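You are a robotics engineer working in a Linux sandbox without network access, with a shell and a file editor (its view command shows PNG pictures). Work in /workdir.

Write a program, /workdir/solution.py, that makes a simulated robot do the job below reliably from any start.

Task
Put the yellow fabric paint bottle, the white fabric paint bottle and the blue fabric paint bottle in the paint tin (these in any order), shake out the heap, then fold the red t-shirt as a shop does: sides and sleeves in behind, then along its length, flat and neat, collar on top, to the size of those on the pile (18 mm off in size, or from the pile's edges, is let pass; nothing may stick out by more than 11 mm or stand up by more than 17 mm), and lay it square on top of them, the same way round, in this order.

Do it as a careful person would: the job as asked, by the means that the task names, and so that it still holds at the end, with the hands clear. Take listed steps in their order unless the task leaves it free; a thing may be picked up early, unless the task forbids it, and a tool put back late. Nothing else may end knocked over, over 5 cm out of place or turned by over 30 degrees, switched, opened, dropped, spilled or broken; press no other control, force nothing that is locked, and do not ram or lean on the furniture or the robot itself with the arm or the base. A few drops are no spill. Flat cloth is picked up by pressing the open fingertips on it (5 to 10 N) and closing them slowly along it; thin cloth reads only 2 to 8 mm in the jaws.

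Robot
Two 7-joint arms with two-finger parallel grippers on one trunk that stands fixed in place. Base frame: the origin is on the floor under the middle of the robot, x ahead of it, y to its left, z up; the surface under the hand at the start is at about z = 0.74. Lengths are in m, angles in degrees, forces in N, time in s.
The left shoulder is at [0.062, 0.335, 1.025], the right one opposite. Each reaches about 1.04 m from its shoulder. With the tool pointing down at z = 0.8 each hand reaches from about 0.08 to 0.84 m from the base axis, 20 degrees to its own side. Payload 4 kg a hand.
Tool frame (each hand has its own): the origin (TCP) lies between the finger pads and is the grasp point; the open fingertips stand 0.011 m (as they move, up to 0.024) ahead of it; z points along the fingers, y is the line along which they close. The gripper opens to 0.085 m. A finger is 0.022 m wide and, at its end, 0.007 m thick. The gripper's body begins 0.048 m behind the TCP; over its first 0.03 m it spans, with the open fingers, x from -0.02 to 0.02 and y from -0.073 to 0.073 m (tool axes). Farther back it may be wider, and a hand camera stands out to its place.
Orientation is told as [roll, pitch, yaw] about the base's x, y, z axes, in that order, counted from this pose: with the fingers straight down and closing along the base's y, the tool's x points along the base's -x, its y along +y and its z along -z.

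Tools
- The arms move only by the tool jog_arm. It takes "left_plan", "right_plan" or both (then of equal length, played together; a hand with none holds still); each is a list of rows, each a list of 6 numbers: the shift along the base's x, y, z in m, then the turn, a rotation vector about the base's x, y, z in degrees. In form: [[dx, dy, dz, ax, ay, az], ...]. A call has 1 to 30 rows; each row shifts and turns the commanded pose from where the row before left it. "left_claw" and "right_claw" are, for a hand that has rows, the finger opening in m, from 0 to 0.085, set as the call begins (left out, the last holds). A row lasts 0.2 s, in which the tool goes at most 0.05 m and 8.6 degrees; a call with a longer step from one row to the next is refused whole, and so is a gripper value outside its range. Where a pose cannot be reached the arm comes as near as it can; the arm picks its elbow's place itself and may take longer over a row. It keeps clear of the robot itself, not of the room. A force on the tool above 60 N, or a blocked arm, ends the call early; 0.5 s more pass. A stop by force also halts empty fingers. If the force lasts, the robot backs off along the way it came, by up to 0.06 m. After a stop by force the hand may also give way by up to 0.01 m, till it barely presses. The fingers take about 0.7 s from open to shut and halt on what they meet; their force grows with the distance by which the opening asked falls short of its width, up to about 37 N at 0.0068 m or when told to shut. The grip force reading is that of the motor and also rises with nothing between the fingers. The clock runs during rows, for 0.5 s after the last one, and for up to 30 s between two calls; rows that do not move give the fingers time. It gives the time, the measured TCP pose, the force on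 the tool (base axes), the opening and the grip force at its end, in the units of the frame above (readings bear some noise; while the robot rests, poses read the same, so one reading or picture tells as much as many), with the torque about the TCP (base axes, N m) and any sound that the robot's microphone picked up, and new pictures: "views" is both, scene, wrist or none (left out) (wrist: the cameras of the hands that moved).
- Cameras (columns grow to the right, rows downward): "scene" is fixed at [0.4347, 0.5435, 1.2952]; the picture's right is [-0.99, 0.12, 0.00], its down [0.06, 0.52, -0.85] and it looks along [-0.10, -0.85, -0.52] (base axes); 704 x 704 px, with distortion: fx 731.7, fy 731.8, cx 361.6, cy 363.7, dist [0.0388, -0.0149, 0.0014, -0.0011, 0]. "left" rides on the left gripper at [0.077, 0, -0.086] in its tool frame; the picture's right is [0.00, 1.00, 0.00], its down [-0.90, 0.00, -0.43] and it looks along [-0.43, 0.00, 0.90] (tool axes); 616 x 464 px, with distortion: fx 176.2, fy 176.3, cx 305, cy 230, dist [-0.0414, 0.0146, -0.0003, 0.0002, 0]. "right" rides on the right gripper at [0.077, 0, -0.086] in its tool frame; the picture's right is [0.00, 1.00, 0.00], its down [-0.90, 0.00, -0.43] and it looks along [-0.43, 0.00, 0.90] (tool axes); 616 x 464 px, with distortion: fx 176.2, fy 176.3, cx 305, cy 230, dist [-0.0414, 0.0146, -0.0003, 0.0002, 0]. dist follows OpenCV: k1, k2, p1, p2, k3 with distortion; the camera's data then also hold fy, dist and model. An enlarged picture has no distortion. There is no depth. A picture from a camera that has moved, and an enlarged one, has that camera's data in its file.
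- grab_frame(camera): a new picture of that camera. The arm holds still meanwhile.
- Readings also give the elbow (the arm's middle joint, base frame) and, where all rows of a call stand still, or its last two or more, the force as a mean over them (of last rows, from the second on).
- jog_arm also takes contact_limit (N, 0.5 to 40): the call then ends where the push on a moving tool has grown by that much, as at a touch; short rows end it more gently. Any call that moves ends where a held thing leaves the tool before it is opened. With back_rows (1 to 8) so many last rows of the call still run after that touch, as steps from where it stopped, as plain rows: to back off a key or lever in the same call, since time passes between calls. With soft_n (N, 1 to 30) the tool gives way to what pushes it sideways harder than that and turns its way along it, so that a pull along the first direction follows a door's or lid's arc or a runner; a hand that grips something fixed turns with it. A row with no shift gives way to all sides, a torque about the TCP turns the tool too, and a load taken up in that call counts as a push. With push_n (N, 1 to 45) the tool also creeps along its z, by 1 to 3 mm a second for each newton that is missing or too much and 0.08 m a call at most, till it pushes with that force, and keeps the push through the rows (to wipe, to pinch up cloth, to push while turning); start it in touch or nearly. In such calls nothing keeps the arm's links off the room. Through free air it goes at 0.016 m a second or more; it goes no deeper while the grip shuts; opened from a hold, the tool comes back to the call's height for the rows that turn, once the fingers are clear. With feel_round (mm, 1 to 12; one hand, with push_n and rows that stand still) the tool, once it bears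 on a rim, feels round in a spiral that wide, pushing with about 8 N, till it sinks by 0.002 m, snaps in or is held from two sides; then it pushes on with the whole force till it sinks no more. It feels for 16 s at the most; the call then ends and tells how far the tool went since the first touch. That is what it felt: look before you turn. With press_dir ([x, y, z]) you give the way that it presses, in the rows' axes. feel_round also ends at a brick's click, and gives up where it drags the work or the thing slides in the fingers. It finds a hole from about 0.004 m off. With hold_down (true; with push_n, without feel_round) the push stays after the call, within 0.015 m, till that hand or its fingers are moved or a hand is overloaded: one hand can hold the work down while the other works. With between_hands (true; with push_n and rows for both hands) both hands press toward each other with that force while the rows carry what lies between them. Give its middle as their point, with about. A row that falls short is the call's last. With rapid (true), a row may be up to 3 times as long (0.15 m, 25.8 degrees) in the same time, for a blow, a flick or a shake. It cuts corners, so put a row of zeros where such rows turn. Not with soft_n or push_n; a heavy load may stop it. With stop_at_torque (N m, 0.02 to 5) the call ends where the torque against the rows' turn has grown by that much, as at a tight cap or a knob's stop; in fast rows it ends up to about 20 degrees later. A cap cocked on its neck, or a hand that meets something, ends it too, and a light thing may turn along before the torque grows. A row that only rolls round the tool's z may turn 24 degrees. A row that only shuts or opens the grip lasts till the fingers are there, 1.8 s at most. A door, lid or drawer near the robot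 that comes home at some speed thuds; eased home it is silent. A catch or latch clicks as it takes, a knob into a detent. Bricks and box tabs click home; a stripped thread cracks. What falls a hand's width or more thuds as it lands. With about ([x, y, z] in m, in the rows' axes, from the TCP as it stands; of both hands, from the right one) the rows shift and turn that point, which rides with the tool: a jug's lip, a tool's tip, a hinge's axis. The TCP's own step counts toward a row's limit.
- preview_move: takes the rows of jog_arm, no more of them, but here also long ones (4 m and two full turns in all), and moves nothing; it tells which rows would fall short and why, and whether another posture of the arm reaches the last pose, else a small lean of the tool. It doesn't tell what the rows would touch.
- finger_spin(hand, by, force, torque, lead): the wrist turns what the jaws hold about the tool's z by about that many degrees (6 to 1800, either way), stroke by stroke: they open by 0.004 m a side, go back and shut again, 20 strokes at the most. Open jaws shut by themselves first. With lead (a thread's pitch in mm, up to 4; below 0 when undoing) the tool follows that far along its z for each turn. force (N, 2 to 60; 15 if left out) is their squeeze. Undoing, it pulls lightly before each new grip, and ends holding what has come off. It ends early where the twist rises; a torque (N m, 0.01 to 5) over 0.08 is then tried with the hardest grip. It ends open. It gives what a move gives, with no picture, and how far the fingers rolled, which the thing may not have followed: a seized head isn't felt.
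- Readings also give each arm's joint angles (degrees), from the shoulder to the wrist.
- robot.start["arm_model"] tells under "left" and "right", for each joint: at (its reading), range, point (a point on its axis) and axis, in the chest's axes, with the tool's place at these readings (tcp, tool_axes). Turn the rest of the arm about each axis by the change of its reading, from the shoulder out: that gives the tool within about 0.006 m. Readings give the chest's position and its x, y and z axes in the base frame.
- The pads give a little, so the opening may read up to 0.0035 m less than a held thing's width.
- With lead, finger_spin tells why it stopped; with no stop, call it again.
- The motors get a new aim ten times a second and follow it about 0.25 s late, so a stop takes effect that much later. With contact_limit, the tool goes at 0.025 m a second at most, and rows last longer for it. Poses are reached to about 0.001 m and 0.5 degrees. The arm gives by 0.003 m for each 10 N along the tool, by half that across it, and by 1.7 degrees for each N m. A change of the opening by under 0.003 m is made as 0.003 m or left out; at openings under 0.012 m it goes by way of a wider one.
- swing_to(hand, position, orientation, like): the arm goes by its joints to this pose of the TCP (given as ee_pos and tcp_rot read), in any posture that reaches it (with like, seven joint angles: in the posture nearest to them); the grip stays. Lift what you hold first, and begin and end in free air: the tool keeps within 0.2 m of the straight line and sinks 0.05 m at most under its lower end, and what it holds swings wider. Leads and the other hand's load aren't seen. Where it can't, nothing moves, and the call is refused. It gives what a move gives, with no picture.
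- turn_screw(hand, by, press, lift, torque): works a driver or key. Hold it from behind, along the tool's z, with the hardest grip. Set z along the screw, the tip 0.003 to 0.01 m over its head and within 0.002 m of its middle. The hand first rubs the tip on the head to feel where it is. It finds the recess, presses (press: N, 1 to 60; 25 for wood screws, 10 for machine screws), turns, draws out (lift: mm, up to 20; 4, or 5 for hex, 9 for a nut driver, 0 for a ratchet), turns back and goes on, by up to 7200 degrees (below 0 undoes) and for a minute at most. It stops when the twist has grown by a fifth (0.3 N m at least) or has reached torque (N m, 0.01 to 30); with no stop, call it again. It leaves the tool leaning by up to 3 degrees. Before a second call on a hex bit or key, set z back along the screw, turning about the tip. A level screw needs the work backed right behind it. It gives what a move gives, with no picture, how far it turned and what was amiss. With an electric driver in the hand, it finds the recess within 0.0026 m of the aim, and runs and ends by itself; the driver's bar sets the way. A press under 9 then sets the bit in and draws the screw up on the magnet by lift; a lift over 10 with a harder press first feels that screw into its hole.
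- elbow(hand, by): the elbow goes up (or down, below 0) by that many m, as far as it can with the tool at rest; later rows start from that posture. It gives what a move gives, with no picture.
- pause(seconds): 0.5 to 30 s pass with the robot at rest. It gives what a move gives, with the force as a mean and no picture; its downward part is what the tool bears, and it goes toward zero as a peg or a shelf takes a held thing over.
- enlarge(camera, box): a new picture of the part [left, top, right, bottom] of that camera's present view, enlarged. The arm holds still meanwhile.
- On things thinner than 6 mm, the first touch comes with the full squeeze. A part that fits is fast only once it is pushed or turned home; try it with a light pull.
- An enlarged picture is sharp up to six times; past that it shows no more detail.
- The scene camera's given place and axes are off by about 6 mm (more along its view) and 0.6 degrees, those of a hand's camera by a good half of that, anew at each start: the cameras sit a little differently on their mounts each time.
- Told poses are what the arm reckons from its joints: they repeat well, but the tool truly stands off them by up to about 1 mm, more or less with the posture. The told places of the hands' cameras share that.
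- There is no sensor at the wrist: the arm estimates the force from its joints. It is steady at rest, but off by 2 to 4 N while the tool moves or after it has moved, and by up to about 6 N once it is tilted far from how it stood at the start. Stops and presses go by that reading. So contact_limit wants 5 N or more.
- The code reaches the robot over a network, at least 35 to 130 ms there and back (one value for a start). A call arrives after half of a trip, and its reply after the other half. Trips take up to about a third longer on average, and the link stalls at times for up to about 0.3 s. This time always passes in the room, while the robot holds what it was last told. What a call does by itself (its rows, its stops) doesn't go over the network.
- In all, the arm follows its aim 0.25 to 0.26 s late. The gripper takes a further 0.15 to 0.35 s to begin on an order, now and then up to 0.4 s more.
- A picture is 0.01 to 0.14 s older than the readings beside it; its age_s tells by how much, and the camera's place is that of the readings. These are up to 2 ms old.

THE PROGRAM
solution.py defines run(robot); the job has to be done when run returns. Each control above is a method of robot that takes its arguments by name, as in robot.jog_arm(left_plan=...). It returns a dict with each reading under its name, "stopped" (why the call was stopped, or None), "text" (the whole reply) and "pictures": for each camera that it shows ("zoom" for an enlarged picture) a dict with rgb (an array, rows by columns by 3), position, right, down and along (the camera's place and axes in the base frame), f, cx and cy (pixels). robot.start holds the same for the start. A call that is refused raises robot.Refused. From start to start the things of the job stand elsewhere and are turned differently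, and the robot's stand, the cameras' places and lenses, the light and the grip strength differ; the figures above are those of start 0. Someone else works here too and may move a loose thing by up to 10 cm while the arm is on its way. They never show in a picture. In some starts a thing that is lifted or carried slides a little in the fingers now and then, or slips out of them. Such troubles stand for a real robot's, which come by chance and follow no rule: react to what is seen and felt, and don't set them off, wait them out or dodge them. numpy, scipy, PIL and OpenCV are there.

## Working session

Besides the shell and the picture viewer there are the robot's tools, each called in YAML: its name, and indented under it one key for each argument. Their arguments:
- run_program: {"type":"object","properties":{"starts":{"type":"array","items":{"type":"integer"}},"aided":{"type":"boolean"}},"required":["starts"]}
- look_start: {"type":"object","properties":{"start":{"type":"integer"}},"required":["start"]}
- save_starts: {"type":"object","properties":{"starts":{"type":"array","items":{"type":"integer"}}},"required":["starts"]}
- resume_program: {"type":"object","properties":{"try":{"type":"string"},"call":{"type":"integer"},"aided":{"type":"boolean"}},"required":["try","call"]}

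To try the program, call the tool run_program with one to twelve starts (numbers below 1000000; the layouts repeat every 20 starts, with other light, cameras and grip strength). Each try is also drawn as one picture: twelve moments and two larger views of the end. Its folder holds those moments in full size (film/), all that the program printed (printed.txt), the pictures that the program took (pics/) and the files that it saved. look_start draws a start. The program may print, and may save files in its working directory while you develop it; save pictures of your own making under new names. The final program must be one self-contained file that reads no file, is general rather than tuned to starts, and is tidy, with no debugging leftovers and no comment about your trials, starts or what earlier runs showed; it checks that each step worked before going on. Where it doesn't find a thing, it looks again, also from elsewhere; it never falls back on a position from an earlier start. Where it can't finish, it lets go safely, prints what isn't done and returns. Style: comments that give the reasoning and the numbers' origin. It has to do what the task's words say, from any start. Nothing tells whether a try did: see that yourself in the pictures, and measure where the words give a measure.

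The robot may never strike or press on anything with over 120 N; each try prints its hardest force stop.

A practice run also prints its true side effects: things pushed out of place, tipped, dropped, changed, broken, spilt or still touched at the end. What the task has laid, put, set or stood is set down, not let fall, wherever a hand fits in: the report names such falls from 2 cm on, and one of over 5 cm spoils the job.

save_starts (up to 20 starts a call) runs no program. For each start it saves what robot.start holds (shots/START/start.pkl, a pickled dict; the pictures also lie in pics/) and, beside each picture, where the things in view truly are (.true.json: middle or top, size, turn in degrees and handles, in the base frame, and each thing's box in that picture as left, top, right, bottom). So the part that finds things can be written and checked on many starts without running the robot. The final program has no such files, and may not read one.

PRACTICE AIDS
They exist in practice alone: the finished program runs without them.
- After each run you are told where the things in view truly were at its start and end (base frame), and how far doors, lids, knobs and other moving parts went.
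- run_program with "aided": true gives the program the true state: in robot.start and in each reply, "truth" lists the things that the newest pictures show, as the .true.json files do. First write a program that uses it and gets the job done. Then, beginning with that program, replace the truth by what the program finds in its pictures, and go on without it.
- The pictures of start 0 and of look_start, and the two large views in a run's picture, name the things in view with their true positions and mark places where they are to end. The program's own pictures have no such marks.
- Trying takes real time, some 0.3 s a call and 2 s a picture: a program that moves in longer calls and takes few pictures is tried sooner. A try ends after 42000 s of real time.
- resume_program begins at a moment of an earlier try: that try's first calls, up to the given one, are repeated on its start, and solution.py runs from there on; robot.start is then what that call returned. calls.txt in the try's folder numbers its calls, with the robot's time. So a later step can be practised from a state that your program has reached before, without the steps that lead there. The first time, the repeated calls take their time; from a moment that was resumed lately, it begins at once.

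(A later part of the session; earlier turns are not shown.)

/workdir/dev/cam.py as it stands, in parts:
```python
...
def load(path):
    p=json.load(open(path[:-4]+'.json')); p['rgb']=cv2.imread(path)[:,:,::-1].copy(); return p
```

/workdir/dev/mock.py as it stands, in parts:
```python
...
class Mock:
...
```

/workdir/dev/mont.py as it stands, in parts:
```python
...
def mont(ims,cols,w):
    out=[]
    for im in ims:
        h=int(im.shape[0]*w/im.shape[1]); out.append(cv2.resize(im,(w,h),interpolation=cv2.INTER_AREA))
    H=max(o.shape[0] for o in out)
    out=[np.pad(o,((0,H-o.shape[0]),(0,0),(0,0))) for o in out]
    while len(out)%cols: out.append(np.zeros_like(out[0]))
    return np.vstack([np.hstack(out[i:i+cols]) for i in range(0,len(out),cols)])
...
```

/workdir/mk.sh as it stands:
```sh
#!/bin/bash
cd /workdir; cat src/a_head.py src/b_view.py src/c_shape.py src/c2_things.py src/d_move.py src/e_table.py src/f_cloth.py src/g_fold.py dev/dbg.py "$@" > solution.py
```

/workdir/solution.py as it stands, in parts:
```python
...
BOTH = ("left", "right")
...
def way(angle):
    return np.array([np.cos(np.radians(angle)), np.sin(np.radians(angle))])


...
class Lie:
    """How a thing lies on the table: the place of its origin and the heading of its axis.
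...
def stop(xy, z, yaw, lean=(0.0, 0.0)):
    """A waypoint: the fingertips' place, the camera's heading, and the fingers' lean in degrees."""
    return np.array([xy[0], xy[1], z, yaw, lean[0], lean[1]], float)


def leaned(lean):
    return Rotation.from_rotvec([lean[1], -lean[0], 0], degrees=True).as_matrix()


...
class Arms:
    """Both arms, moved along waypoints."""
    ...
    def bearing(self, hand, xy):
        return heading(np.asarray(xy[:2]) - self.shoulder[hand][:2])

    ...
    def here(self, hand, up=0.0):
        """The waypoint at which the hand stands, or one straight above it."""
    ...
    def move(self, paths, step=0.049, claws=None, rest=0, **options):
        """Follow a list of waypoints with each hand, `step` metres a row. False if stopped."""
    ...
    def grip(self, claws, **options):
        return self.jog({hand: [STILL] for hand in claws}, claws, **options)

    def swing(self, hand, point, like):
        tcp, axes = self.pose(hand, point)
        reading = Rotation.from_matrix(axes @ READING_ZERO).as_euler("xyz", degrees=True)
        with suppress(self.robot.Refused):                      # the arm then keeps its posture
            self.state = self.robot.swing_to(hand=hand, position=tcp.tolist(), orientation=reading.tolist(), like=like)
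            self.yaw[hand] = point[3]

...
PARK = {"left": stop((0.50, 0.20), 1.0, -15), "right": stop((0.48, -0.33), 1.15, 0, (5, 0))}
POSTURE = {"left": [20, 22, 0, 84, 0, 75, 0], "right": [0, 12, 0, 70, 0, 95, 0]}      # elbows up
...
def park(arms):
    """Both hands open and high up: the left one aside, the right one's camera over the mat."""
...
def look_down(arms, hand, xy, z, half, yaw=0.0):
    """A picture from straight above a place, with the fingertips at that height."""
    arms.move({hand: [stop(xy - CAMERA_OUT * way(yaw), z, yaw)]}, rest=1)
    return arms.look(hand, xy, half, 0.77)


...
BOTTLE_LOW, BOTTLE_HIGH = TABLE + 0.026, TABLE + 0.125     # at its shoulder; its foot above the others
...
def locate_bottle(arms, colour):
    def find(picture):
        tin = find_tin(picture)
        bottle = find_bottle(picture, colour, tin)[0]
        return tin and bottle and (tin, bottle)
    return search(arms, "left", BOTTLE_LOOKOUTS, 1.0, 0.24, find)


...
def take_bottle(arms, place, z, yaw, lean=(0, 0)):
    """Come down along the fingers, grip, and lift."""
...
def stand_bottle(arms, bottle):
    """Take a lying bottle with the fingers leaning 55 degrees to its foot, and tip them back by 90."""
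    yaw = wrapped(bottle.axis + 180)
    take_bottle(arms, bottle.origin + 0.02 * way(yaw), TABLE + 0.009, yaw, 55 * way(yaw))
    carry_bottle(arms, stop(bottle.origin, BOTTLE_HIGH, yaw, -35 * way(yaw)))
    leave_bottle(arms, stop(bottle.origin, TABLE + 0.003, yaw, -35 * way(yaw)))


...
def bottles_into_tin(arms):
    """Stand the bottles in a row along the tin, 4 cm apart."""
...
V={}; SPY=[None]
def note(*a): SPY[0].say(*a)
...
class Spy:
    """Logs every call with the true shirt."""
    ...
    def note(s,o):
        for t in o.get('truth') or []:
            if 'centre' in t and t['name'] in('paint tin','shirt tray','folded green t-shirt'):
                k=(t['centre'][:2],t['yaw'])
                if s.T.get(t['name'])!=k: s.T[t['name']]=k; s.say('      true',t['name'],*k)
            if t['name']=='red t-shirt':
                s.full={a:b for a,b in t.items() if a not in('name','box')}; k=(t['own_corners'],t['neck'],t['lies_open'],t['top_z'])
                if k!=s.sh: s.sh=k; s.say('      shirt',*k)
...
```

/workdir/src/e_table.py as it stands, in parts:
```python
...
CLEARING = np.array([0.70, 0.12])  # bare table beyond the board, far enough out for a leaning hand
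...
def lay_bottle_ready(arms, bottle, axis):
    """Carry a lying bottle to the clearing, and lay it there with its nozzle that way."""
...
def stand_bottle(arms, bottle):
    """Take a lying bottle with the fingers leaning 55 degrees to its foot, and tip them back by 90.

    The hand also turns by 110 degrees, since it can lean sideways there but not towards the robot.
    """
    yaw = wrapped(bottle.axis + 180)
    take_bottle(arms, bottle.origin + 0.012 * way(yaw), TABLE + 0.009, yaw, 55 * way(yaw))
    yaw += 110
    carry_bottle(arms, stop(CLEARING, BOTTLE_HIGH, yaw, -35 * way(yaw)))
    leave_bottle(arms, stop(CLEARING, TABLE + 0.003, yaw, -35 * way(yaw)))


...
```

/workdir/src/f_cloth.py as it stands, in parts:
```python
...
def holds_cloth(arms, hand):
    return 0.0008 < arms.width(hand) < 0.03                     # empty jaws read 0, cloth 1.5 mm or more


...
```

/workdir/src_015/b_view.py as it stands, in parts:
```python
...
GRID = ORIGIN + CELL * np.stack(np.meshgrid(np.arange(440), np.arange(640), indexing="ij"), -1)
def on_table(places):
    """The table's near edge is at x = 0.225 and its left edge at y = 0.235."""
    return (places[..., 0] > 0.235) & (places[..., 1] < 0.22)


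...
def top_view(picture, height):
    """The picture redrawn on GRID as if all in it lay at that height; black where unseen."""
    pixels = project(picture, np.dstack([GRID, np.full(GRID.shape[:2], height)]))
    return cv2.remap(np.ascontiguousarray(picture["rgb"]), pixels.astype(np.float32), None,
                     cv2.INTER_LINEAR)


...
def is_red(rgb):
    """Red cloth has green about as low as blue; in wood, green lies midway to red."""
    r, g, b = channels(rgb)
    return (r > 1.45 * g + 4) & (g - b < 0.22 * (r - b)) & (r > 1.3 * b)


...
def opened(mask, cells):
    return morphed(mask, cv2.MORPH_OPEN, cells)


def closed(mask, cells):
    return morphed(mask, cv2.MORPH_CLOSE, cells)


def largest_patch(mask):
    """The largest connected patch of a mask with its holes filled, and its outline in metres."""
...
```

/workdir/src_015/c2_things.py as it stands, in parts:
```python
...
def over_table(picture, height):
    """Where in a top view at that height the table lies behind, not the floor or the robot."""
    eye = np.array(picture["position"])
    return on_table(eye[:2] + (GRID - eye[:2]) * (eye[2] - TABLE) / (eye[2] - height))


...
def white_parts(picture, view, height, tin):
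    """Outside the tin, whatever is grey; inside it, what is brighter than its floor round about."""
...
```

```bash
cd /workdir; sed -i 's/return 0.0008 < arms.width(hand) < 0.03                     # empty jaws read 0, cloth 1.5 mm or more/return 0.0008 < arms.width(hand) < 0.02                     # empty jaws read 0, cloth 1.5 to 10 mm/' src/f_cloth.py
cat > dev/w9.py <<'E'
def topple(arms,colour,yaw,q):
    tin,b=locate_bottle(arms,colour); p=b.origin
    take_bottle(arms,p,BOTTLE_LOW,yaw); q=np.array(q)
    arms.move({'left':[stop(q,0.86,yaw,55*way(yaw)),stop(q,0.772,yaw,55*way(yaw))]}); arms.grip({'left':0.07}); arms.move({'left':[arms.here('left',0.12)]},claws={'left':0.085})
def bottles_only(robot):
    arms=Arms(robot)
    for hand in BOTH: arms.swing(hand,PARK[hand],POSTURE[hand])
    if V.get('topple'):
        try: topple(arms,*V['topple'])
        except Slipped: note('SLIPPED in topple')
    try: bottles_into_tin(arms)
    except Stuck as e: note('STUCK',e); print(e)
    park(arms)
B=dict(job=bottles_only,views=0)
VARIANTS={25:B,36:B,71:B,
 28:dict(B,topple=('yellow',-110,(0.70,0.05))),
 31:dict(B,topple=('blue',40,(0.60,0.16))),
 33:dict(B,topple=('white',-30,(0.72,-0.08)))}
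E
./mk.sh dev/w9.py; cat > dev/t8.py <<'E'
import sys,os; sys.path[:0]=['/workdir','/workdir/dev']; os.chdir('/tmp')
from mock import *; import solution as so
from solution import Lie
so.holds_bottle=lambda a:True
def go(f,verbose=False):
    m=Mock(1,verbose); so.Spy(m); a=so.Arms(m)
    for h in so.BOTH: a.swing(h,so.PARK[h],so.POSTURE[h])
    errs=[]; P=a.pose
    def pose(hand,point):
        t,R=P(hand,point); errs.append(np.degrees(np.arccos(np.clip(R[:,2]@(so.leaned(point[4:])@[0,0,-1]),-1,1)))); return t,R
    a.pose=pose; f(a); a.move({'left':[a.here('left',0.04)]}); so.look_down(a,'left',np.array([0.46,0]),1.0,0.24); return m.issues,round(max(errs),1),np.degrees(m.q['left']).round()
b0=so.Arms(Mock(1)).bearing('left',so.CLEARING)+180
go(lambda a:so.stand_bottle(a,Lie(so.CLEARING,b0)),True)
for d in(-25,0,25):
    for o in([0,0],[.06,0],[-.06,0],[0,.06],[0,-.06]): print(d,o,go(lambda a:so.stand_bottle(a,Lie(so.CLEARING+o,b0+d))))
for p in([0.54,0.0],[0.45,-0.2],[0.62,-0.17],[0.35,0.15],[0.3,-0.1]):
    for ax in range(0,360,60): print(p,ax,go(lambda a:so.lay_bottle_ready(a,Lie(p,ax),b0)))
E
python3 dev/t8.py
```

```text
  swing left [17. 22.  2. 84. -1. 75. -1.] 0.0
  swing right [-0. 11.  0. 71. -0. 93.  0.] 0.0
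  #3 t=8.0 rows=7 err=0.000 v=100 clr=0.088 leftbox-table l[15, 49, -4, 126, -1, -50, 3]
  #4 t=9.0 rows=2 err=0.000 v=35 clr=0.042 leftbox-table l[16, 58, -3, 112, -1, -45, 3]
  #5 t=10.8 rows=1 err=0.000 v=0 clr=0.042 leftbox-table l[16, 58, -3, 112, -1, -45, 3]
  #6 t=12.2 rows=4 err=0.000 v=21 clr=0.071 leftbox-table l[15, 42, -3, 113, -2, -30, 4]
  #7 t=16.4 rows=18 err=0.000 v=37 clr=0.159 leftgrip-table l[-2, 56, -10, 58, -29, 67, -82]
  #8 t=17.8 rows=4 err=0.000 v=13 clr=0.096 leftcam-table l[-3, 62, -11, 61, -30, 59, -77]
  #9 t=18.6 rows=1 err=0.000 v=20 clr=0.051 leftcam-table l[-3, 66, -11, 61, -31, 56, -75]
  #10 t=20.4 rows=1 err=0.000 v=0 clr=0.051 leftcam-table l[-3, 66, -11, 61, -31, 56, -75]
  #11 t=22.2 rows=6 err=0.000 v=42 clr=0.087 leftcam-table l[21, 59, 10, 39, -9, 83, -106]
  #12 t=23.0 rows=1 err=0.000 v=14 clr=0.211 rightwrist-upper l[21, 56, 10, 37, -8, 85, -106]
  #13 t=26.0 rows=12 err=0.000 v=43 clr=0.204 leftfore-post l[37, 23, -13, 83, 5, 75, -50]
-25 [0, 0] ([], np.float64(5.2), array([ 51.,  22.,   8.,  83.,  -3.,  75., -43.]))
-25 [0.06, 0] ([], np.float64(5.2), array([ 49.,  22.,   6.,  83.,  -2.,  75., -43.]))
-25 [-0.06, 0] ([], np.float64(5.2), array([ 52.,  22.,  10.,  83.,  -4.,  75., -42.]))
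-25 [0, 0.06] ([], np.float64(5.2), array([ 52.,  22.,   9.,  83.,  -4.,  75., -42.]))
-25 [0, -0.06] ([], np.float64(5.2), array([ 49.,  22.,   6.,  83.,  -2.,  75., -43.]))
0 [0, 0] ([], np.float64(1.5), array([ 37.,  23., -13.,  83.,   5.,  75., -50.]))
0 [0.06, 0] ([], np.float64(2.0), array([ 40.,  22.,  -8.,  83.,   3.,  75., -48.]))
0 [-0.06, 0] ([], np.float64(1.5), array([ 32.,  24., -20.,  82.,   8.,  76., -53.]))
0 [0, 0.06] ([], np.float64(2.0), array([ 40.,  22.,  -8.,  83.,   3.,  75., -48.]))
0 [0, -0.06] ([], np.float64(1.5), array([ 34.,  23., -17.,  82.,   7.,  75., -52.]))
25 [0, 0] ([], np.float64(1.5), array([ 27.,  25., -29.,  82.,  12.,  76., -56.]))
25 [0.06, 0] ([], np.float64(2.0), array([ 32.,  23., -20.,  82.,   8.,  75., -52.]))
25 [-0.06, 0] ([(3, np.float64(0.0), (np.float64(-0.005758244966038863), 'leftupper-post'))], np.float64(1.5), array([ 19.,  28., -42.,  82.,  18.,  77., -62.]))
25 [0, 0.06] ([], np.float64(1.5), array([ 26.,  25., -30.,  82.,  12.,  76., -56.]))
25 [0, -0.06] ([(3, np.float64(0.0), (np.float64(0.01957657876189222), 'leftupper-post'))], np.float64(2.0), array([ 27.,  25., -28.,  82.,  11.,  76., -56.]))
[0.54, 0.0] 0 ([], np.float64(2.0), array([ 46.,  22.,   1.,  83.,  -0.,  75., -45.]))
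[0.54, 0.0] 60 ([], np.float64(2.0), array([ 46.,  22.,   1.,  83.,  -1.,  75., -45.]))
[0.54, 0.0] 120 ([], np.float64(2.0), array([ 46.,  22.,   1.,  83.,  -1.,  75., -45.]))
[0.54, 0.0] 180 ([], np.float64(2.0), array([ 46.,  22.,   1.,  83.,  -0.,  75., -45.]))
[0.54, 0.0] 240 ([], np.float64(2.0), array([ 46.,  22.,   1.,  83.,  -0.,  75., -45.]))
[0.54, 0.0] 300 ([], np.float64(2.0), array([ 46.,  22.,   1.,  83.,  -0.,  75., -45.]))
[0.45, -0.2] 0 ([(6, np.float64(0.0), (np.float64(0.019803566372130384), 'Lfore-Rgrip'))], np.float64(2.0), array([ 44.,  22.,  -3.,  83.,   1.,  75., -46.]))
[0.45, -0.2] 60 ([(6, np.float64(0.0), (np.float64(0.01981941195347698), 'Lfore-Rgrip'))], np.float64(2.0), array([ 44.,  22.,  -2.,  83.,   1.,  75., -46.]))
[0.45, -0.2] 120 ([(6, np.float64(0.0), (np.float64(0.01983805048567367), 'Lfore-Rgrip'))], np.float64(2.0), array([ 45.,  22.,  -1.,  83.,   0.,  75., -46.]))
[0.45, -0.2] 180 ([(6, np.float64(0.0), (np.float64(0.01984784851665721), 'Lfore-Rgrip'))], np.float64(2.0), array([ 45.,  22.,  -1.,  83.,   0.,  75., -46.]))
[0.45, -0.2] 240 ([(6, np.float64(0.0), (np.float64(0.019859231969526943), 'Lfore-Rgrip'))], np.float64(2.0), array([ 45.,  22.,  -0.,  83.,   0.,  75., -46.]))
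[0.45, -0.2] 300 ([(6, np.float64(0.0), (np.float64(0.019859606454876964), 'Lfore-Rgrip'))], np.float64(2.0), array([ 46.,  22.,   0.,  83.,  -0.,  75., -45.]))
[0.62, -0.17] 0 ([], np.float64(13.0), array([ 44.,  22.,  -2.,  83.,   1.,  75., -46.]))
[0.62, -0.17] 60 ([], np.float64(13.0), array([ 45.,  22.,  -1.,  83.,   0.,  75., -46.]))
[0.62, -0.17] 120 ([], np.float64(13.0), array([ 45.,  22.,  -0.,  83.,   0.,  75., -45.]))
[0.62, -0.17] 180 ([], np.float64(13.0), array([ 46.,  22.,   1.,  83.,  -0.,  75., -45.]))
[0.62, -0.17] 240 ([], np.float64(13.0), array([ 47.,  22.,   2.,  83.,  -1.,  75., -45.]))
[0.62, -0.17] 300 ([], np.float64(13.0), array([ 48.,  22.,   3.,  83.,  -1.,  75., -44.]))
[0.35, 0.15] 0 ([], np.float64(2.0), array([ 52.,  22.,   9.,  83.,  -3.,  75., -42.]))
[0.35, 0.15] 60 ([], np.float64(2.0), array([ 50.,  22.,   6.,  83.,  -2.,  75., -43.]))
[0.35, 0.15] 120 ([], np.float64(2.0), array([ 48.,  22.,   3.,  83.,  -1.,  75., -44.]))
[0.35, 0.15] 180 ([], np.float64(2.0), array([ 46.,  22.,   1.,  83.,  -0.,  75., -45.]))
[0.35, 0.15] 240 ([], np.float64(2.0), array([ 44.,  22.,  -2.,  83.,   1.,  75., -46.]))
[0.35, 0.15] 300 ([], np.float64(2.0), array([ 42.,  22.,  -5.,  83.,   2.,  75., -47.]))
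[0.3, -0.1] 0 ([], np.float64(2.0), array([ 48.,  22.,   4.,  83.,  -1.,  75., -44.]))
[0.3, -0.1] 60 ([], np.float64(2.0), array([ 47.,  22.,   2.,  83.,  -1.,  75., -45.]))
[0.3, -0.1] 120 ([], np.float64(2.0), array([ 45.,  22.,  -1.,  83.,   0.,  75., -46.]))
[0.3, -0.1] 180 ([], np.float64(2.0), array([ 44.,  22.,  -3.,  83.,   1.,  75., -46.]))
[0.3, -0.1] 240 ([], np.float64(2.0), array([ 42.,  22.,  -5.,  83.,   2.,  75., -47.]))
[0.3, -0.1] 300 ([], np.float64(2.0), array([ 40.,  22.,  -8.,  83.,   3.,  75., -48.]))
```

```bash
cd /workdir; python3 - <<'E'
e='src/e_table.py'; s=open(e).read()
s=s.replace("    yaw += 110\n","    yaw = arms.bearing(\"left\", CLEARING) + 110\n"); open(e,'w').write(s)
E
./mk.sh dev/w9.py; python3 dev/t8.py | sed -n 14,28p
```

```text
-25 [0, 0] ([], np.float64(2.0), array([ 51.,  22.,   8.,  83.,  -3.,  75., -43.]))
-25 [0.06, 0] ([], np.float64(2.0), array([ 50.,  22.,   7.,  83.,  -3.,  75., -43.]))
-25 [-0.06, 0] ([], np.float64(2.0), array([ 52.,  22.,   9.,  83.,  -4.,  75., -42.]))
-25 [0, 0.06] ([], np.float64(2.0), array([ 52.,  22.,   9.,  83.,  -4.,  75., -42.]))
-25 [0, -0.06] ([], np.float64(2.0), array([ 50.,  22.,   7.,  83.,  -3.,  75., -43.]))
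0 [0, 0] ([], np.float64(1.5), array([ 37.,  23., -13.,  83.,   5.,  75., -50.]))
0 [0.06, 0] ([], np.float64(2.0), array([ 40.,  22.,  -8.,  83.,   3.,  75., -48.]))
0 [-0.06, 0] ([], np.float64(1.5), array([ 32.,  24., -20.,  82.,   8.,  76., -53.]))
0 [0, 0.06] ([], np.float64(2.0), array([ 40.,  22.,  -8.,  83.,   3.,  75., -48.]))
0 [0, -0.06] ([], np.float64(1.5), array([ 34.,  23., -17.,  82.,   7.,  75., -52.]))
25 [0, 0] ([], np.float64(1.5), array([ 26.,  25., -30.,  82.,  13.,  76., -57.]))
25 [0.06, 0] ([], np.float64(1.5), array([ 31.,  24., -21.,  82.,   9.,  76., -53.]))
25 [-0.06, 0] ([(3, np.float64(0.0), (np.float64(-0.005758244966038863), 'leftupper-post'))], np.float64(1.5), array([ 19.,  28., -42.,  82.,  18.,  77., -62.]))
25 [0, 0.06] ([], np.float64(1.5), array([ 24.,  26., -33.,  82.,  14.,  76., -58.]))
25 [0, -0.06] ([(3, np.float64(0.0), (np.float64(0.01957657876189222), 'leftupper-post'))], np.float64(1.5), array([ 27.,  25., -28.,  82.,  12.,  76., -56.]))
```

run_program:
  starts: [25,36,71,28,31,33]
  aided: true

```text
start 25: the program ran to its end; ended at 113 s after 66 calls; force stops 0; side effects: none; picture: runs/016_start25/film.png
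truly, at the start (base frame, m): fabric paint bottle middle [0.493, 0.029, 0.784], turned -87.0 degrees; paint tin top [0.344, 0.018, 0.744], turned -112.0 degrees; fabric paint bottle middle [0.503, -0.06, 0.784], turned -87.0 degrees; fabric paint bottle middle [0.581, -0.011, 0.784], turned -87.0 degrees; red t-shirt middle [0.485, -0.362, 0.777], its own corners (two of the hem, then the upper outer ends) [[0.497, -0.43, 0.742], [0.468, -0.385, 0.742], [0.475, -0.252, 0.741], [0.548, -0.376, 0.745]], the middle of its top edge [0.492, -0.328, 0.798], 16% lying open; mixing board middle [0.536, -0.013, 0.742], turned -87.0 degrees; paint tin middle [0.344, 0.018, 0.757], turned -112.0 degrees
truly, at the end (base frame, m): fabric paint bottle middle [0.362, 0.053, 0.783], turned -85.0 degrees; paint tin top [0.344, 0.018, 0.744], turned -112.0 degrees; fabric paint bottle middle [0.348, 0.018, 0.783], turned -85.0 degrees; fabric paint bottle middle [0.333, -0.021, 0.783], turned -85.0 degrees; red t-shirt middle [0.485, -0.362, 0.777], its own corners (two of the hem, then the upper outer ends) [[0.497, -0.43, 0.742], [0.468, -0.385, 0.742], [0.475, -0.252, 0.741], [0.548, -0.376, 0.745]], the middle of its top edge [0.492, -0.328, 0.798], 16% lying open; mixing board middle [0.536, -0.013, 0.742], turned -87.0 degrees; paint tin middle [0.344, 0.018, 0.757], turned -112.0 degrees

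start 36: the program ran to its end; ended at 128 s after 69 calls; force stops 0; side effects: none; picture: runs/016_start36/film.png
truly, at the start (base frame, m): fabric paint bottle middle [0.491, 0.06, 0.784], turned -77.0 degrees; paint tin top [0.346, -0.051, 0.744], turned -118.0 degrees; fabric paint bottle middle [0.516, -0.027, 0.784], turned -77.0 degrees; fabric paint bottle middle [0.584, 0.035, 0.784], turned -77.0 degrees; red t-shirt middle [0.466, -0.36, 0.775], its own corners (two of the hem, then the upper outer ends) [[0.547, -0.365, 0.742], [0.471, -0.383, 0.741], [0.449, -0.262, 0.741], [0.527, -0.433, 0.743]], the middle of its top edge [0.375, -0.307, 0.741], 17% lying open; mixing board middle [0.54, 0.025, 0.742], turned -77.0 degrees; paint tin middle [0.346, -0.051, 0.757], turned -118.0 degrees
truly, at the end (base frame, m): fabric paint bottle middle [0.366, -0.015, 0.783], turned -77.0 degrees; paint tin top [0.346, -0.051, 0.744], turned -118.0 degrees; fabric paint bottle middle [0.347, -0.05, 0.783], turned -76.0 degrees; fabric paint bottle middle [0.328, -0.086, 0.783], turned -74.0 degrees; red t-shirt middle [0.466, -0.36, 0.775], its own corners (two of the hem, then the upper outer ends) [[0.547, -0.365, 0.742], [0.471, -0.383, 0.741], [0.449, -0.262, 0.741], [0.527, -0.433, 0.743]], the middle of its top edge [0.375, -0.307, 0.741], 17% lying open; mixing board middle [0.54, 0.025, 0.742], turned -77.0 degrees; paint tin middle [0.346, -0.051, 0.757], turned -118.0 degrees

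start 71: the program ran to its end; ended at 98 s after 63 calls; force stops 0; side effects: none; picture: runs/016_start71/film.png
truly, at the start (base frame, m): fabric paint bottle middle [0.491, 0.046, 0.784], turned -74.0 degrees; paint tin top [0.36, -0.011, 0.744], turned -66.0 degrees; fabric paint bottle middle [0.52, -0.039, 0.784], turned -74.0 degrees; fabric paint bottle middle [0.585, 0.026, 0.784], turned -74.0 degrees; red t-shirt middle [0.466, -0.36, 0.775], its own corners (two of the hem, then the upper outer ends) [[0.547, -0.365, 0.742], [0.471, -0.383, 0.741], [0.449, -0.262, 0.741], [0.527, -0.433, 0.743]], the middle of its top edge [0.375, -0.307, 0.741], 17% lying open; paint tin middle [0.36, -0.011, 0.757], turned -66.0 degrees; mixing board middle [0.541, 0.014, 0.742], turned -74.0 degrees
truly, at the end (base frame, m): fabric paint bottle middle [0.347, 0.025, 0.783], turned -75.0 degrees; paint tin top [0.36, -0.011, 0.744], turned -66.0 degrees; fabric paint bottle middle [0.364, -0.012, 0.783], turned -74.0 degrees; fabric paint bottle middle [0.38, -0.049, 0.783], turned -74.0 degrees; red t-shirt middle [0.466, -0.36, 0.775], its own corners (two of the hem, then the upper outer ends) [[0.547, -0.365, 0.742], [0.471, -0.383, 0.741], [0.449, -0.262, 0.741], [0.527, -0.433, 0.743]], the middle of its top edge [0.375, -0.307, 0.741], 17% lying open; mixing board middle [0.541, 0.014, 0.742], turned -74.0 degrees; paint tin middle [0.36, -0.011, 0.757], turned -66.0 degrees

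start 28: the program ran to its end; ended at 195 s after 118 calls; force stops 0; side effects: none; picture: runs/016_start28/film.png
truly, at the start (base frame, m): fabric paint bottle middle [0.5, 0.06, 0.784], turned -90.0 degrees; paint tin top [0.349, 0.058, 0.744], turned -89.0 degrees; fabric paint bottle middle [0.505, -0.03, 0.784], turned -90.0 degrees; fabric paint bottle middle [0.585, 0.015, 0.784], turned -90.0 degrees; red t-shirt middle [0.485, -0.362, 0.777], its own corners (two of the hem, then the upper outer ends) [[0.497, -0.43, 0.742], [0.468, -0.385, 0.742], [0.475, -0.252, 0.741], [0.548, -0.376, 0.745]], the middle of its top edge [0.492, -0.328, 0.798], 16% lying open; mixing board middle [0.54, 0.015, 0.742], turned -90.0 degrees; paint tin middle [0.349, 0.058, 0.757], turned -89.0 degrees; folded green t-shirt middle [0.426, -0.689, 0.777], turned -91.0 degrees; folded blue t-shirt middle [0.432, -0.689, 0.756], turned -92.0 degrees; shirt tray middle [0.43, -0.689, 0.747], turned -92.0 degrees
truly, at the end (base frame, m): fabric paint bottle middle [0.358, 0.105, 0.783], turned 133.0 degrees; paint tin top [0.351, 0.058, 0.744], turned -90.0 degrees; fabric paint bottle middle [0.358, 0.065, 0.783], turned -90.0 degrees; fabric paint bottle middle [0.357, 0.026, 0.783], turned -90.0 degrees; red t-shirt middle [0.485, -0.362, 0.777], its own corners (two of the hem, then the upper outer ends) [[0.497, -0.43, 0.742], [0.468, -0.385, 0.742], [0.475, -0.252, 0.741], [0.548, -0.376, 0.745]], the middle of its top edge [0.492, -0.328, 0.798], 16% lying open; mixing board middle [0.54, 0.015, 0.742], turned -90.0 degrees; paint tin middle [0.351, 0.058, 0.757], turned -90.0 degrees

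start 31: the program ran to its end; ended at 197 s after 115 calls; force stops 0; side effects: none; picture: runs/016_start31/film.png
truly, at the start (base frame, m): fabric paint bottle middle [0.491, 0.046, 0.784], turned -74.0 degrees; paint tin top [0.36, -0.011, 0.744], turned -66.0 degrees; fabric paint bottle middle [0.52, -0.039, 0.784], turned -74.0 degrees; fabric paint bottle middle [0.585, 0.026, 0.784], turned -74.0 degrees; red t-shirt middle [0.466, -0.36, 0.775], its own corners (two of the hem, then the upper outer ends) [[0.547, -0.364, 0.742], [0.471, -0.383, 0.741], [0.45, -0.262, 0.741], [0.527, -0.433, 0.743]], the middle of its top edge [0.375, -0.307, 0.741], 17% lying open; paint tin middle [0.36, -0.011, 0.757], turned -66.0 degrees; mixing board middle [0.541, 0.014, 0.742], turned -74.0 degrees
truly, at the end (base frame, m): fabric paint bottle middle [0.344, 0.031, 0.783], turned -75.0 degrees; paint tin top [0.36, -0.011, 0.744], turned -66.0 degrees; fabric paint bottle middle [0.363, -0.006, 0.783], turned -75.0 degrees; fabric paint bottle middle [0.38, -0.044, 0.783], turned -56.0 degrees; red t-shirt middle [0.466, -0.36, 0.775], its own corners (two of the hem, then the upper outer ends) [[0.547, -0.364, 0.742], [0.471, -0.383, 0.741], [0.45, -0.262, 0.741], [0.527, -0.433, 0.743]], the middle of its top edge [0.375, -0.307, 0.741], 17% lying open; mixing board middle [0.541, 0.014, 0.742], turned -74.0 degrees; paint tin middle [0.36, -0.011, 0.757], turned -66.0 degrees

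start 33: the program ran to its end; ended at 257 s after 186 calls; force stops 0; side effects: none; picture: runs/016_start33/film.png
truly, at the start (base frame, m): fabric paint bottle middle [0.5, 0.06, 0.784], turned -90.0 degrees; paint tin top [0.37, -0.06, 0.744], turned -111.0 degrees; fabric paint bottle middle [0.505, -0.03, 0.784], turned -90.0 degrees; fabric paint bottle middle [0.585, 0.015, 0.784], turned -90.0 degrees; red t-shirt middle [0.484, -0.34, 0.775], its own corners (two of the hem, then the upper outer ends) [[0.404, -0.335, 0.742], [0.479, -0.317, 0.741], [0.501, -0.438, 0.741], [0.423, -0.267, 0.743]], the middle of its top edge [0.575, -0.393, 0.741], 17% lying open; mixing board middle [0.54, 0.015, 0.742], turned -90.0 degrees; paint tin middle [0.37, -0.06, 0.757], turned -111.0 degrees; folded green t-shirt middle [0.432, -0.716, 0.777], turned -98.0 degrees; folded blue t-shirt middle [0.439, -0.722, 0.756], turned -99.0 degrees; shirt tray middle [0.436, -0.716, 0.747], turned -98.0 degrees
truly, at the end (base frame, m): fabric paint bottle middle [0.38, -0.028, 0.783], turned -90.0 degrees; paint tin top [0.37, -0.06, 0.744], turned -111.0 degrees; fabric paint bottle middle [0.712, -0.074, 0.755], turned -120.0 degrees; fabric paint bottle middle [0.351, -0.102, 0.783], turned -90.0 degrees; red t-shirt middle [0.484, -0.34, 0.775], its own corners (two of the hem, then the upper outer ends) [[0.404, -0.335, 0.742], [0.479, -0.317, 0.741], [0.501, -0.438, 0.741], [0.423, -0.267, 0.743]], the middle of its top edge [0.575, -0.393, 0.741], 17% lying open; mixing board middle [0.54, 0.015, 0.742], turned -90.0 degrees; paint tin middle [0.37, -0.06, 0.757], turned -111.0 degrees
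not seen in it: white
```

```bash
cd /workdir; for s in 25 36 71 28 31; do echo == $s; grep -E '^(locate|bottle|again|tin|SLIP|STUCK)' runs/016_start$s/log.txt | cut -c1-100; done; echo == 33; grep -v enlarge runs/016_start33/log.txt | cut -c1-230 | sed -n 10,75p
```

```text
== 25
locate white (([0.346, 0.015]), 68, ([ 0.504, -0.063]))
bottle white (([ 0.499, -0.062]), -90) 0.034
again [ 0.499 -0.061]
tin [0.346 0.015] 68 (([0.488, 0.134]), -8)
locate white (([0.346, 0.015]), 68, ([0.344, 0.026]))
locate yellow (([0.346, 0.015]), 68, ([0.495, 0.026]))
bottle yellow (([0.489, 0.028]), -90) 0.03
again [0.49 0.03]
tin [0.346 0.015] 68 (([0.339, 0.016]), 68)
locate yellow (([0.346, 0.014]), 68, ([0.366, 0.049]))
locate blue (([0.346, 0.015]), 68, ([ 0.583, -0.014]))
bottle blue (([ 0.576, -0.012]), -90) 0.028
again [ 0.577 -0.01 ]
tin [0.346 0.015] 68 None
locate blue (([0.346, 0.015]), 68, ([ 0.334, -0.026]))
== 36
locate white (([ 0.346, -0.052]), 62, ([ 0.516, -0.027]))
bottle white (([ 0.515, -0.028]), 90) 0.032
again [ 0.515 -0.026]
tin [ 0.346 -0.052] 62 None
locate white (([ 0.346, -0.052]), 62, ([ 0.357, -0.024]))
locate yellow (([ 0.347, -0.052]), 62, ([0.494, 0.06 ]))
bottle yellow (([0.491, 0.059]), 90) 0.03
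again [0.493 0.063]
tin [ 0.347 -0.052] 62 None
locate yellow (([ 0.347, -0.052]), 62, ([ 0.368, -0.015]))
locate blue (([ 0.346, -0.051]), 63, ([0.586, 0.034]))
bottle blue (([0.583, 0.034]), -90) 0.03
again [0.585 0.037]
tin [ 0.346 -0.051] 63 None
locate blue (([ 0.346, -0.051]), 62, ([ 0.327, -0.088]))
== 71
locate white (([ 0.363, -0.011]), 114, ([ 0.517, -0.038]))
bottle white (([ 0.52 , -0.039]), -180) 0.028
again [ 0.52  -0.039]
tin [ 0.363 -0.011] 114 (([0.35 , 0.014]), 114)
locate white (([ 0.363, -0.011]), 114, ([ 0.355, -0.007]))
locate yellow (([ 0.363, -0.011]), 114, ([0.49 , 0.045]))
bottle yellow (([0.491, 0.047]), 0) 0.028
again [0.493 0.045]
tin [ 0.363 -0.011] 114 (([ 0.361, -0.011]), 114)
locate yellow (([ 0.363, -0.011]), 114, ([0.35 , 0.024]))
locate blue (([ 0.363, -0.011]), 114, ([0.583, 0.025]))
bottle blue (([0.585, 0.027]), 90) 0.028
again [0.585 0.026]
tin [ 0.363 -0.011] 114 (([ 0.361, -0.013]), 116)
locate blue (([ 0.363, -0.011]), 114, ([ 0.383, -0.048]))
== 28
locate white (([0.355, 0.06 ]), 90, ([ 0.51 , -0.029]))
bottle white (([ 0.505, -0.035]), -90) 0.03
again [ 0.506 -0.032]
tin [0.355 0.06 ] 90 None
locate white (([0.357, 0.06 ]), 90, ([0.358, 0.067]))
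locate yellow (([0.355, 0.061]), 90, ([0.715, 0.051]))
bottle yellow (([0.714, 0.048]), 82) 0.07
locate yellow (([0.357, 0.062]), 91, ([0.697, 0.109]))
bottle yellow (([0.696, 0.112]), 162) 0.072
locate yellow (([0.357, 0.06 ]), 89, ([0.705, 0.122]))
bottle yellow (([0.701, 0.121]), 0) 0.032
again [0.701 0.118]
tin [0.357 0.06 ] 89 (([0.352, 0.051]), 89)
locate yellow (([0.357, 0.06 ]), 90, ([0.365, 0.108]))
locate blue (([0.357, 0.06 ]), 90, ([0.593, 0.016]))
bottle blue (([0.586, 0.009]), -180) 0.03
again [0.586 0.013]
tin [0.357 0.06 ] 90 (([0.352, 0.051]), 92)
locate blue (([0.357, 0.06 ]), 90, ([0.364, 0.027]))
== 31
locate white (([ 0.363, -0.007]), 115, ([ 0.522, -0.034]))
bottle white (([ 0.526, -0.038]), -180) 0.032
again [ 0.523 -0.034]
tin [ 0.363 -0.007] 115 None
locate white (([ 0.363, -0.007]), 115, ([ 0.353, -0.001]))
locate yellow (([ 0.363, -0.007]), 115, ([0.494, 0.052]))
bottle yellow (([0.497, 0.047]), 135) 0.032
again [0.495 0.05 ]
tin [ 0.363 -0.007] 115 (([ 0.366, -0.01 ]), 114)
locate yellow (([ 0.363, -0.008]), 115, ([0.346, 0.035]))
locate blue (([ 0.364, -0.008]), 115, ([0.585, 0.14 ]))
bottle blue (([0.598, 0.146]), -135) 0.064
locate blue (([ 0.369, -0.007]), 115, ([0.693, 0.119]))
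bottle blue (([0.7  , 0.125]), 162) 0.068
locate blue (([ 0.37 , -0.007]), 115, ([0.701, 0.131]))
bottle blue (([0.706, 0.128]), 0) 0.028
again [0.704 0.128]
tin [ 0.37  -0.007] 115 None
locate blue (([ 0.363, -0.008]), 115, ([ 0.383, -0.04 ]))
== 33
6 jog_a t=23.2 real=84 {'contact_limit': 8}  | l [0.501, -0.03, 0.79] F[0.0, -0.8, 1.3] w0.0605
7 jog_a t=24.8 real=92 {'left_claw': 0.026}  | l [0.501, -0.03, 0.79] F[0.1, -0.9, 0.9] w0.0297
8 jog_a t=26.1 real=99   | l [0.502, -0.03, 0.889] F[-0.2, -0.4, 0.1] w0.0297
9 jog_a t=28.8 real=113   | l [0.704, -0.07, 0.786] F[-1.2, 0.1, -0.3] w0.0297
10 jog_a t=30.1 real=119 {'left_claw': 0.07}  | l [0.704, -0.07, 0.786] F[-1.0, 0.2, -0.2] w0.0703
11 jog_a t=31.5 real=124 {'left_claw': 0.085}  | l [0.704, -0.07, 0.906] F[-0.3, 0.5, 0.3] w0.0851
12 jog_a t=33.9 real=133   | l [0.382, -0.001, 1.023] F[0.3, -1.1, 0.1] w0.0851
14 jog_a t=35.4 real=140   | l [0.383, 0.12, 1.024] F[1.2, -0.6, 0.6] w0.0851
16 jog_a t=37.9 real=149   | l [0.422, -0.199, 1.024] F[0.7, -0.5, 0.4] w0.0851
locate white (([ 0.366, -0.062]), 70, ([ 0.675, -0.078]))
18 jog_a t=41.6 real=164   | l [0.699, -0.005, 0.889] F[0.1, -0.8, -0.1] w0.0851
bottle white (([ 0.713, -0.076]), 153) 0.069
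20 jog_a t=42.7 real=169   | l [0.735, -0.001, 0.888] F[-0.3, 0.6, -0.5] w0.0851
bottle white None 0
22 jog_a t=43.6 real=174 {'left_claw': 0.085}  | l [0.734, 0.0, 0.927] F[0.5, 0.5, -1.7] w0.0851
23 jog_a t=47.2 real=185   | l [0.383, -0.0, 1.026] F[0.2, -0.2, 0.4] w0.0851
25 jog_a t=48.7 real=193   | l [0.382, 0.12, 1.024] F[0.4, -0.9, 0.7] w0.0851
27 jog_a t=51.2 real=202   | l [0.423, -0.2, 1.024] F[0.7, 0.5, 0.2] w0.0851
locate white (([ 0.365, -0.062]), 69, ([ 0.675, -0.078]))
29 jog_a t=55.0 real=215   | l [0.7, -0.004, 0.888] F[0.4, 0.2, 0.8] w0.0851
bottle white (([ 0.713, -0.076]), 150) 0.069
31 jog_a t=56.1 real=220   | l [0.736, -0.002, 0.889] F[0.5, -0.1, 0.0] w0.0851
bottle white None 0
33 jog_a t=57.0 real=224 {'left_claw': 0.085}  | l [0.736, -0.001, 0.927] F[0.0, -0.5, -1.0] w0.0851
34 jog_a t=60.5 real=238   | l [0.383, 0.0, 1.025] F[-0.3, -0.5, 0.2] w0.0851
36 jog_a t=62.0 real=245   | l [0.383, 0.12, 1.025] F[-0.3, -1.5, 0.6] w0.0851
38 jog_a t=64.5 real=255   | l [0.422, -0.2, 1.023] F[0.2, -0.6, 0.1] w0.0851
locate white (([ 0.366, -0.062]), 69, ([ 0.674, -0.078]))
40 jog_a t=68.3 real=268   | l [0.699, -0.005, 0.889] F[0.1, 0.0, 0.1] w0.0851
bottle white (([ 0.713, -0.076]), 150) 0.068
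42 jog_a t=69.4 real=273   | l [0.735, -0.001, 0.888] F[0.1, -0.4, -0.3] w0.0851
bottle white None 0
44 jog_a t=70.2 real=278 {'left_claw': 0.085}  | l [0.734, -0.0, 0.926] F[-0.2, 0.3, -0.8] w0.0851
45 jog_a t=73.8 real=289   | l [0.383, -0.001, 1.026] F[-0.3, -0.4, 0.2] w0.0851
47 jog_a t=75.3 real=296   | l [0.383, 0.121, 1.024] F[0.1, -0.9, 0.8] w0.0851
49 jog_a t=77.8 real=306   | l [0.423, -0.2, 1.024] F[-0.6, -0.5, 1.7] w0.0851
locate white (([ 0.365, -0.062]), 69, ([ 0.675, -0.078]))
51 jog_a t=81.6 real=319   | l [0.7, -0.005, 0.889] F[-0.5, 0.6, -0.4] w0.0851
bottle white (([ 0.713, -0.076]), 149) 0.069
53 jog_a t=82.7 real=324   | l [0.737, -0.001, 0.888] F[-0.3, -0.6, -0.3] w0.0851
bottle white None 0
55 jog_a t=83.5 real=328 {'left_claw': 0.085}  | l [0.736, -0.0, 0.926] F[0.4, -0.2, -1.1] w0.0851
56 jog_a t=87.1 real=342   | l [0.383, -0.0, 1.025] F[0.2, -0.3, 0.6] w0.0851
58 jog_a t=88.7 real=349   | l [0.383, 0.12, 1.024] F[0.1, 0.1, 0.4] w0.0851
60 jog_a t=91.1 real=358   | l [0.422, -0.199, 1.024] F[1.0, 0.9, 0.8] w0.0851
locate white (([ 0.365, -0.062]), 69, ([ 0.676, -0.08 ]))
62 jog_a t=94.9 real=372   | l [0.701, -0.006, 0.889] F[-0.4, -0.5, 0.4] w0.0851
bottle white (([ 0.713, -0.076]), 150) 0.069
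64 jog_a t=96.0 real=378   | l [0.736, -0.001, 0.889] F[-0.6, 0.8, 0.3] w0.0851
bottle white None 0
66 jog_a t=96.8 real=383 {'left_claw': 0.085}  | l [0.736, -0.0, 0.927] F[0.7, 0.4, -2.0] w0.0851
67 jog_a t=100.4 real=394   | l [0.383, -0.001, 1.026] F[1.2, 0.9, 0.6] w0.0851
69 jog_a t=102.0 real=401   | l [0.383, 0.12, 1.024] F[-0.1, -0.2, 1.1] w0.0851
71 jog_a t=104.5 real=412   | l [0.422, -0.2, 1.024] F[-0.6, -0.4, 0.0] w0.0851
locate white (([ 0.366, -0.061]), 70, ([ 0.674, -0.078]))
73 jog_a t=108.2 real=427   | l [0.698, -0.003, 0.888] F[-0.6, 0.2, -0.2] w0.0851
bottle white (([ 0.713, -0.076]), 150) 0.068
75 jog_a t=109.3 real=433   | l [0.735, -0.0, 0.889] F[0.0, -0.3, -0.1] w0.0851
bottle white None 0
77 jog_a t=110.2 real=437 {'left_claw': 0.085}  | l [0.734, 0.0, 0.928] F[-0.1, -0.1, -0.5] w0.0851
78 jog_a t=113.8 real=449   | l [0.382, -0.0, 1.025] F[0.6, -0.8, 0.7] w0.0851
80 jog_a t=115.3 real=456   | l [0.384, 0.12, 1.024] F[-0.3, -0.7, 1.1] w0.0851
82 jog_a t=117.8 real=466   | l [0.422, -0.199, 1.024] F[-0.6, -0.2, 0.7] w0.0851
locate white (([ 0.366, -0.061]), 69, ([ 0.674, -0.078]))
84 jog_a t=121.5 real=481   | l [0.699, -0.003, 0.888] F[0.1, -1.0, 0.5] w0.0851
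bottle white (([ 0.713, -0.076]), 150) 0.068
```

View /workdir/runs/016_start33/film.png

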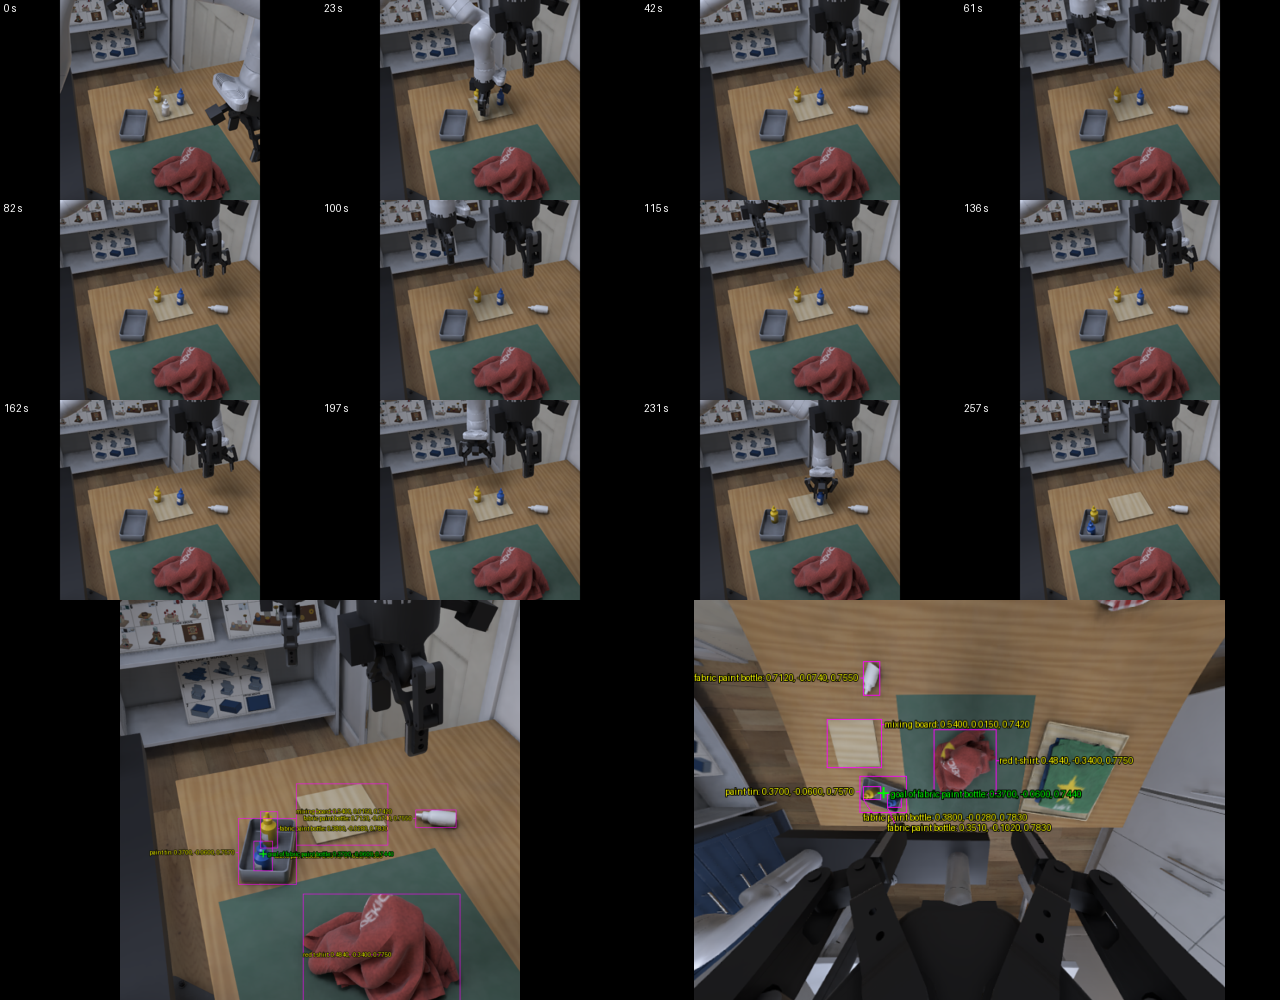

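```bash
cd /workdir; ls runs/016_start33/pics | head -20; cat > dev/b10.py <<'E'
import sys,re,glob; sys.path[:0]=['/workdir','/workdir/dev']
from cam import *; from mont import mont; import solution as so
Z=sorted(glob.glob('/workdir/runs/016_start33/pics/*_zoom.png')); ims=[]
tin=so.Lie((0.366,-0.062),70)
for f in Z[1:6]:
    p=load(f); v=so.top_view(p,so.BOTTLE_MIDDLE); m=so.white_parts(p,v,so.BOTTLE_MIDDLE,tin)[0]
    light=cv2.GaussianBlur(v[...,2].astype(np.float32),(0,0),1.5)
    free = so.over_table(p, so.BOTTLE_MIDDLE) & (so.GRID[..., 1] > -0.45) & ~so.largest_patch(so.closed(so.is_red(v), 7))[0]
    print(f[-12:],m.sum(),(m&free).sum(),np.median(light[(light>0)&so.on_table(so.GRID)]),so.largest_patch(so.opened(so.closed(m&free,1),3))[0].sum()*4e-6)
    o=v[:,:,::-1].copy(); o[m]=(255,0,255); o[~free]//=2
    ims+=[cv2.resize(p['rgb'][:,:,::-1],(380,380)),cv2.resize(o[::-1,::-1][:,:440],(380,380))]
cv2.imwrite('/workdir/v/a.jpg',mont(ims[::2]+ims[1::2],5,380))
E
python3 dev/b10.py
```

```text
000_left.json
000_left.png
000_right.json
000_right.png
000_scene.json
000_scene.png
006_zoom.json
006_zoom.png
018_zoom.json
018_zoom.png
020_zoom.json
020_zoom.png
022_zoom.json
022_zoom.png
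025_zoom.json
025_zoom.png
027_zoom.json
027_zoom.png
031_zoom.json
031_zoom.png
018_zoom.png 1625 118 125.41353 0.0
020_zoom.png 110 45 118.70153 0.0
022_zoom.png 2990 324 114.06165 0.000448
025_zoom.png 537 537 113.951096 0.001316
027_zoom.png 8601 7230 105.0309 0.027059999999999997
```

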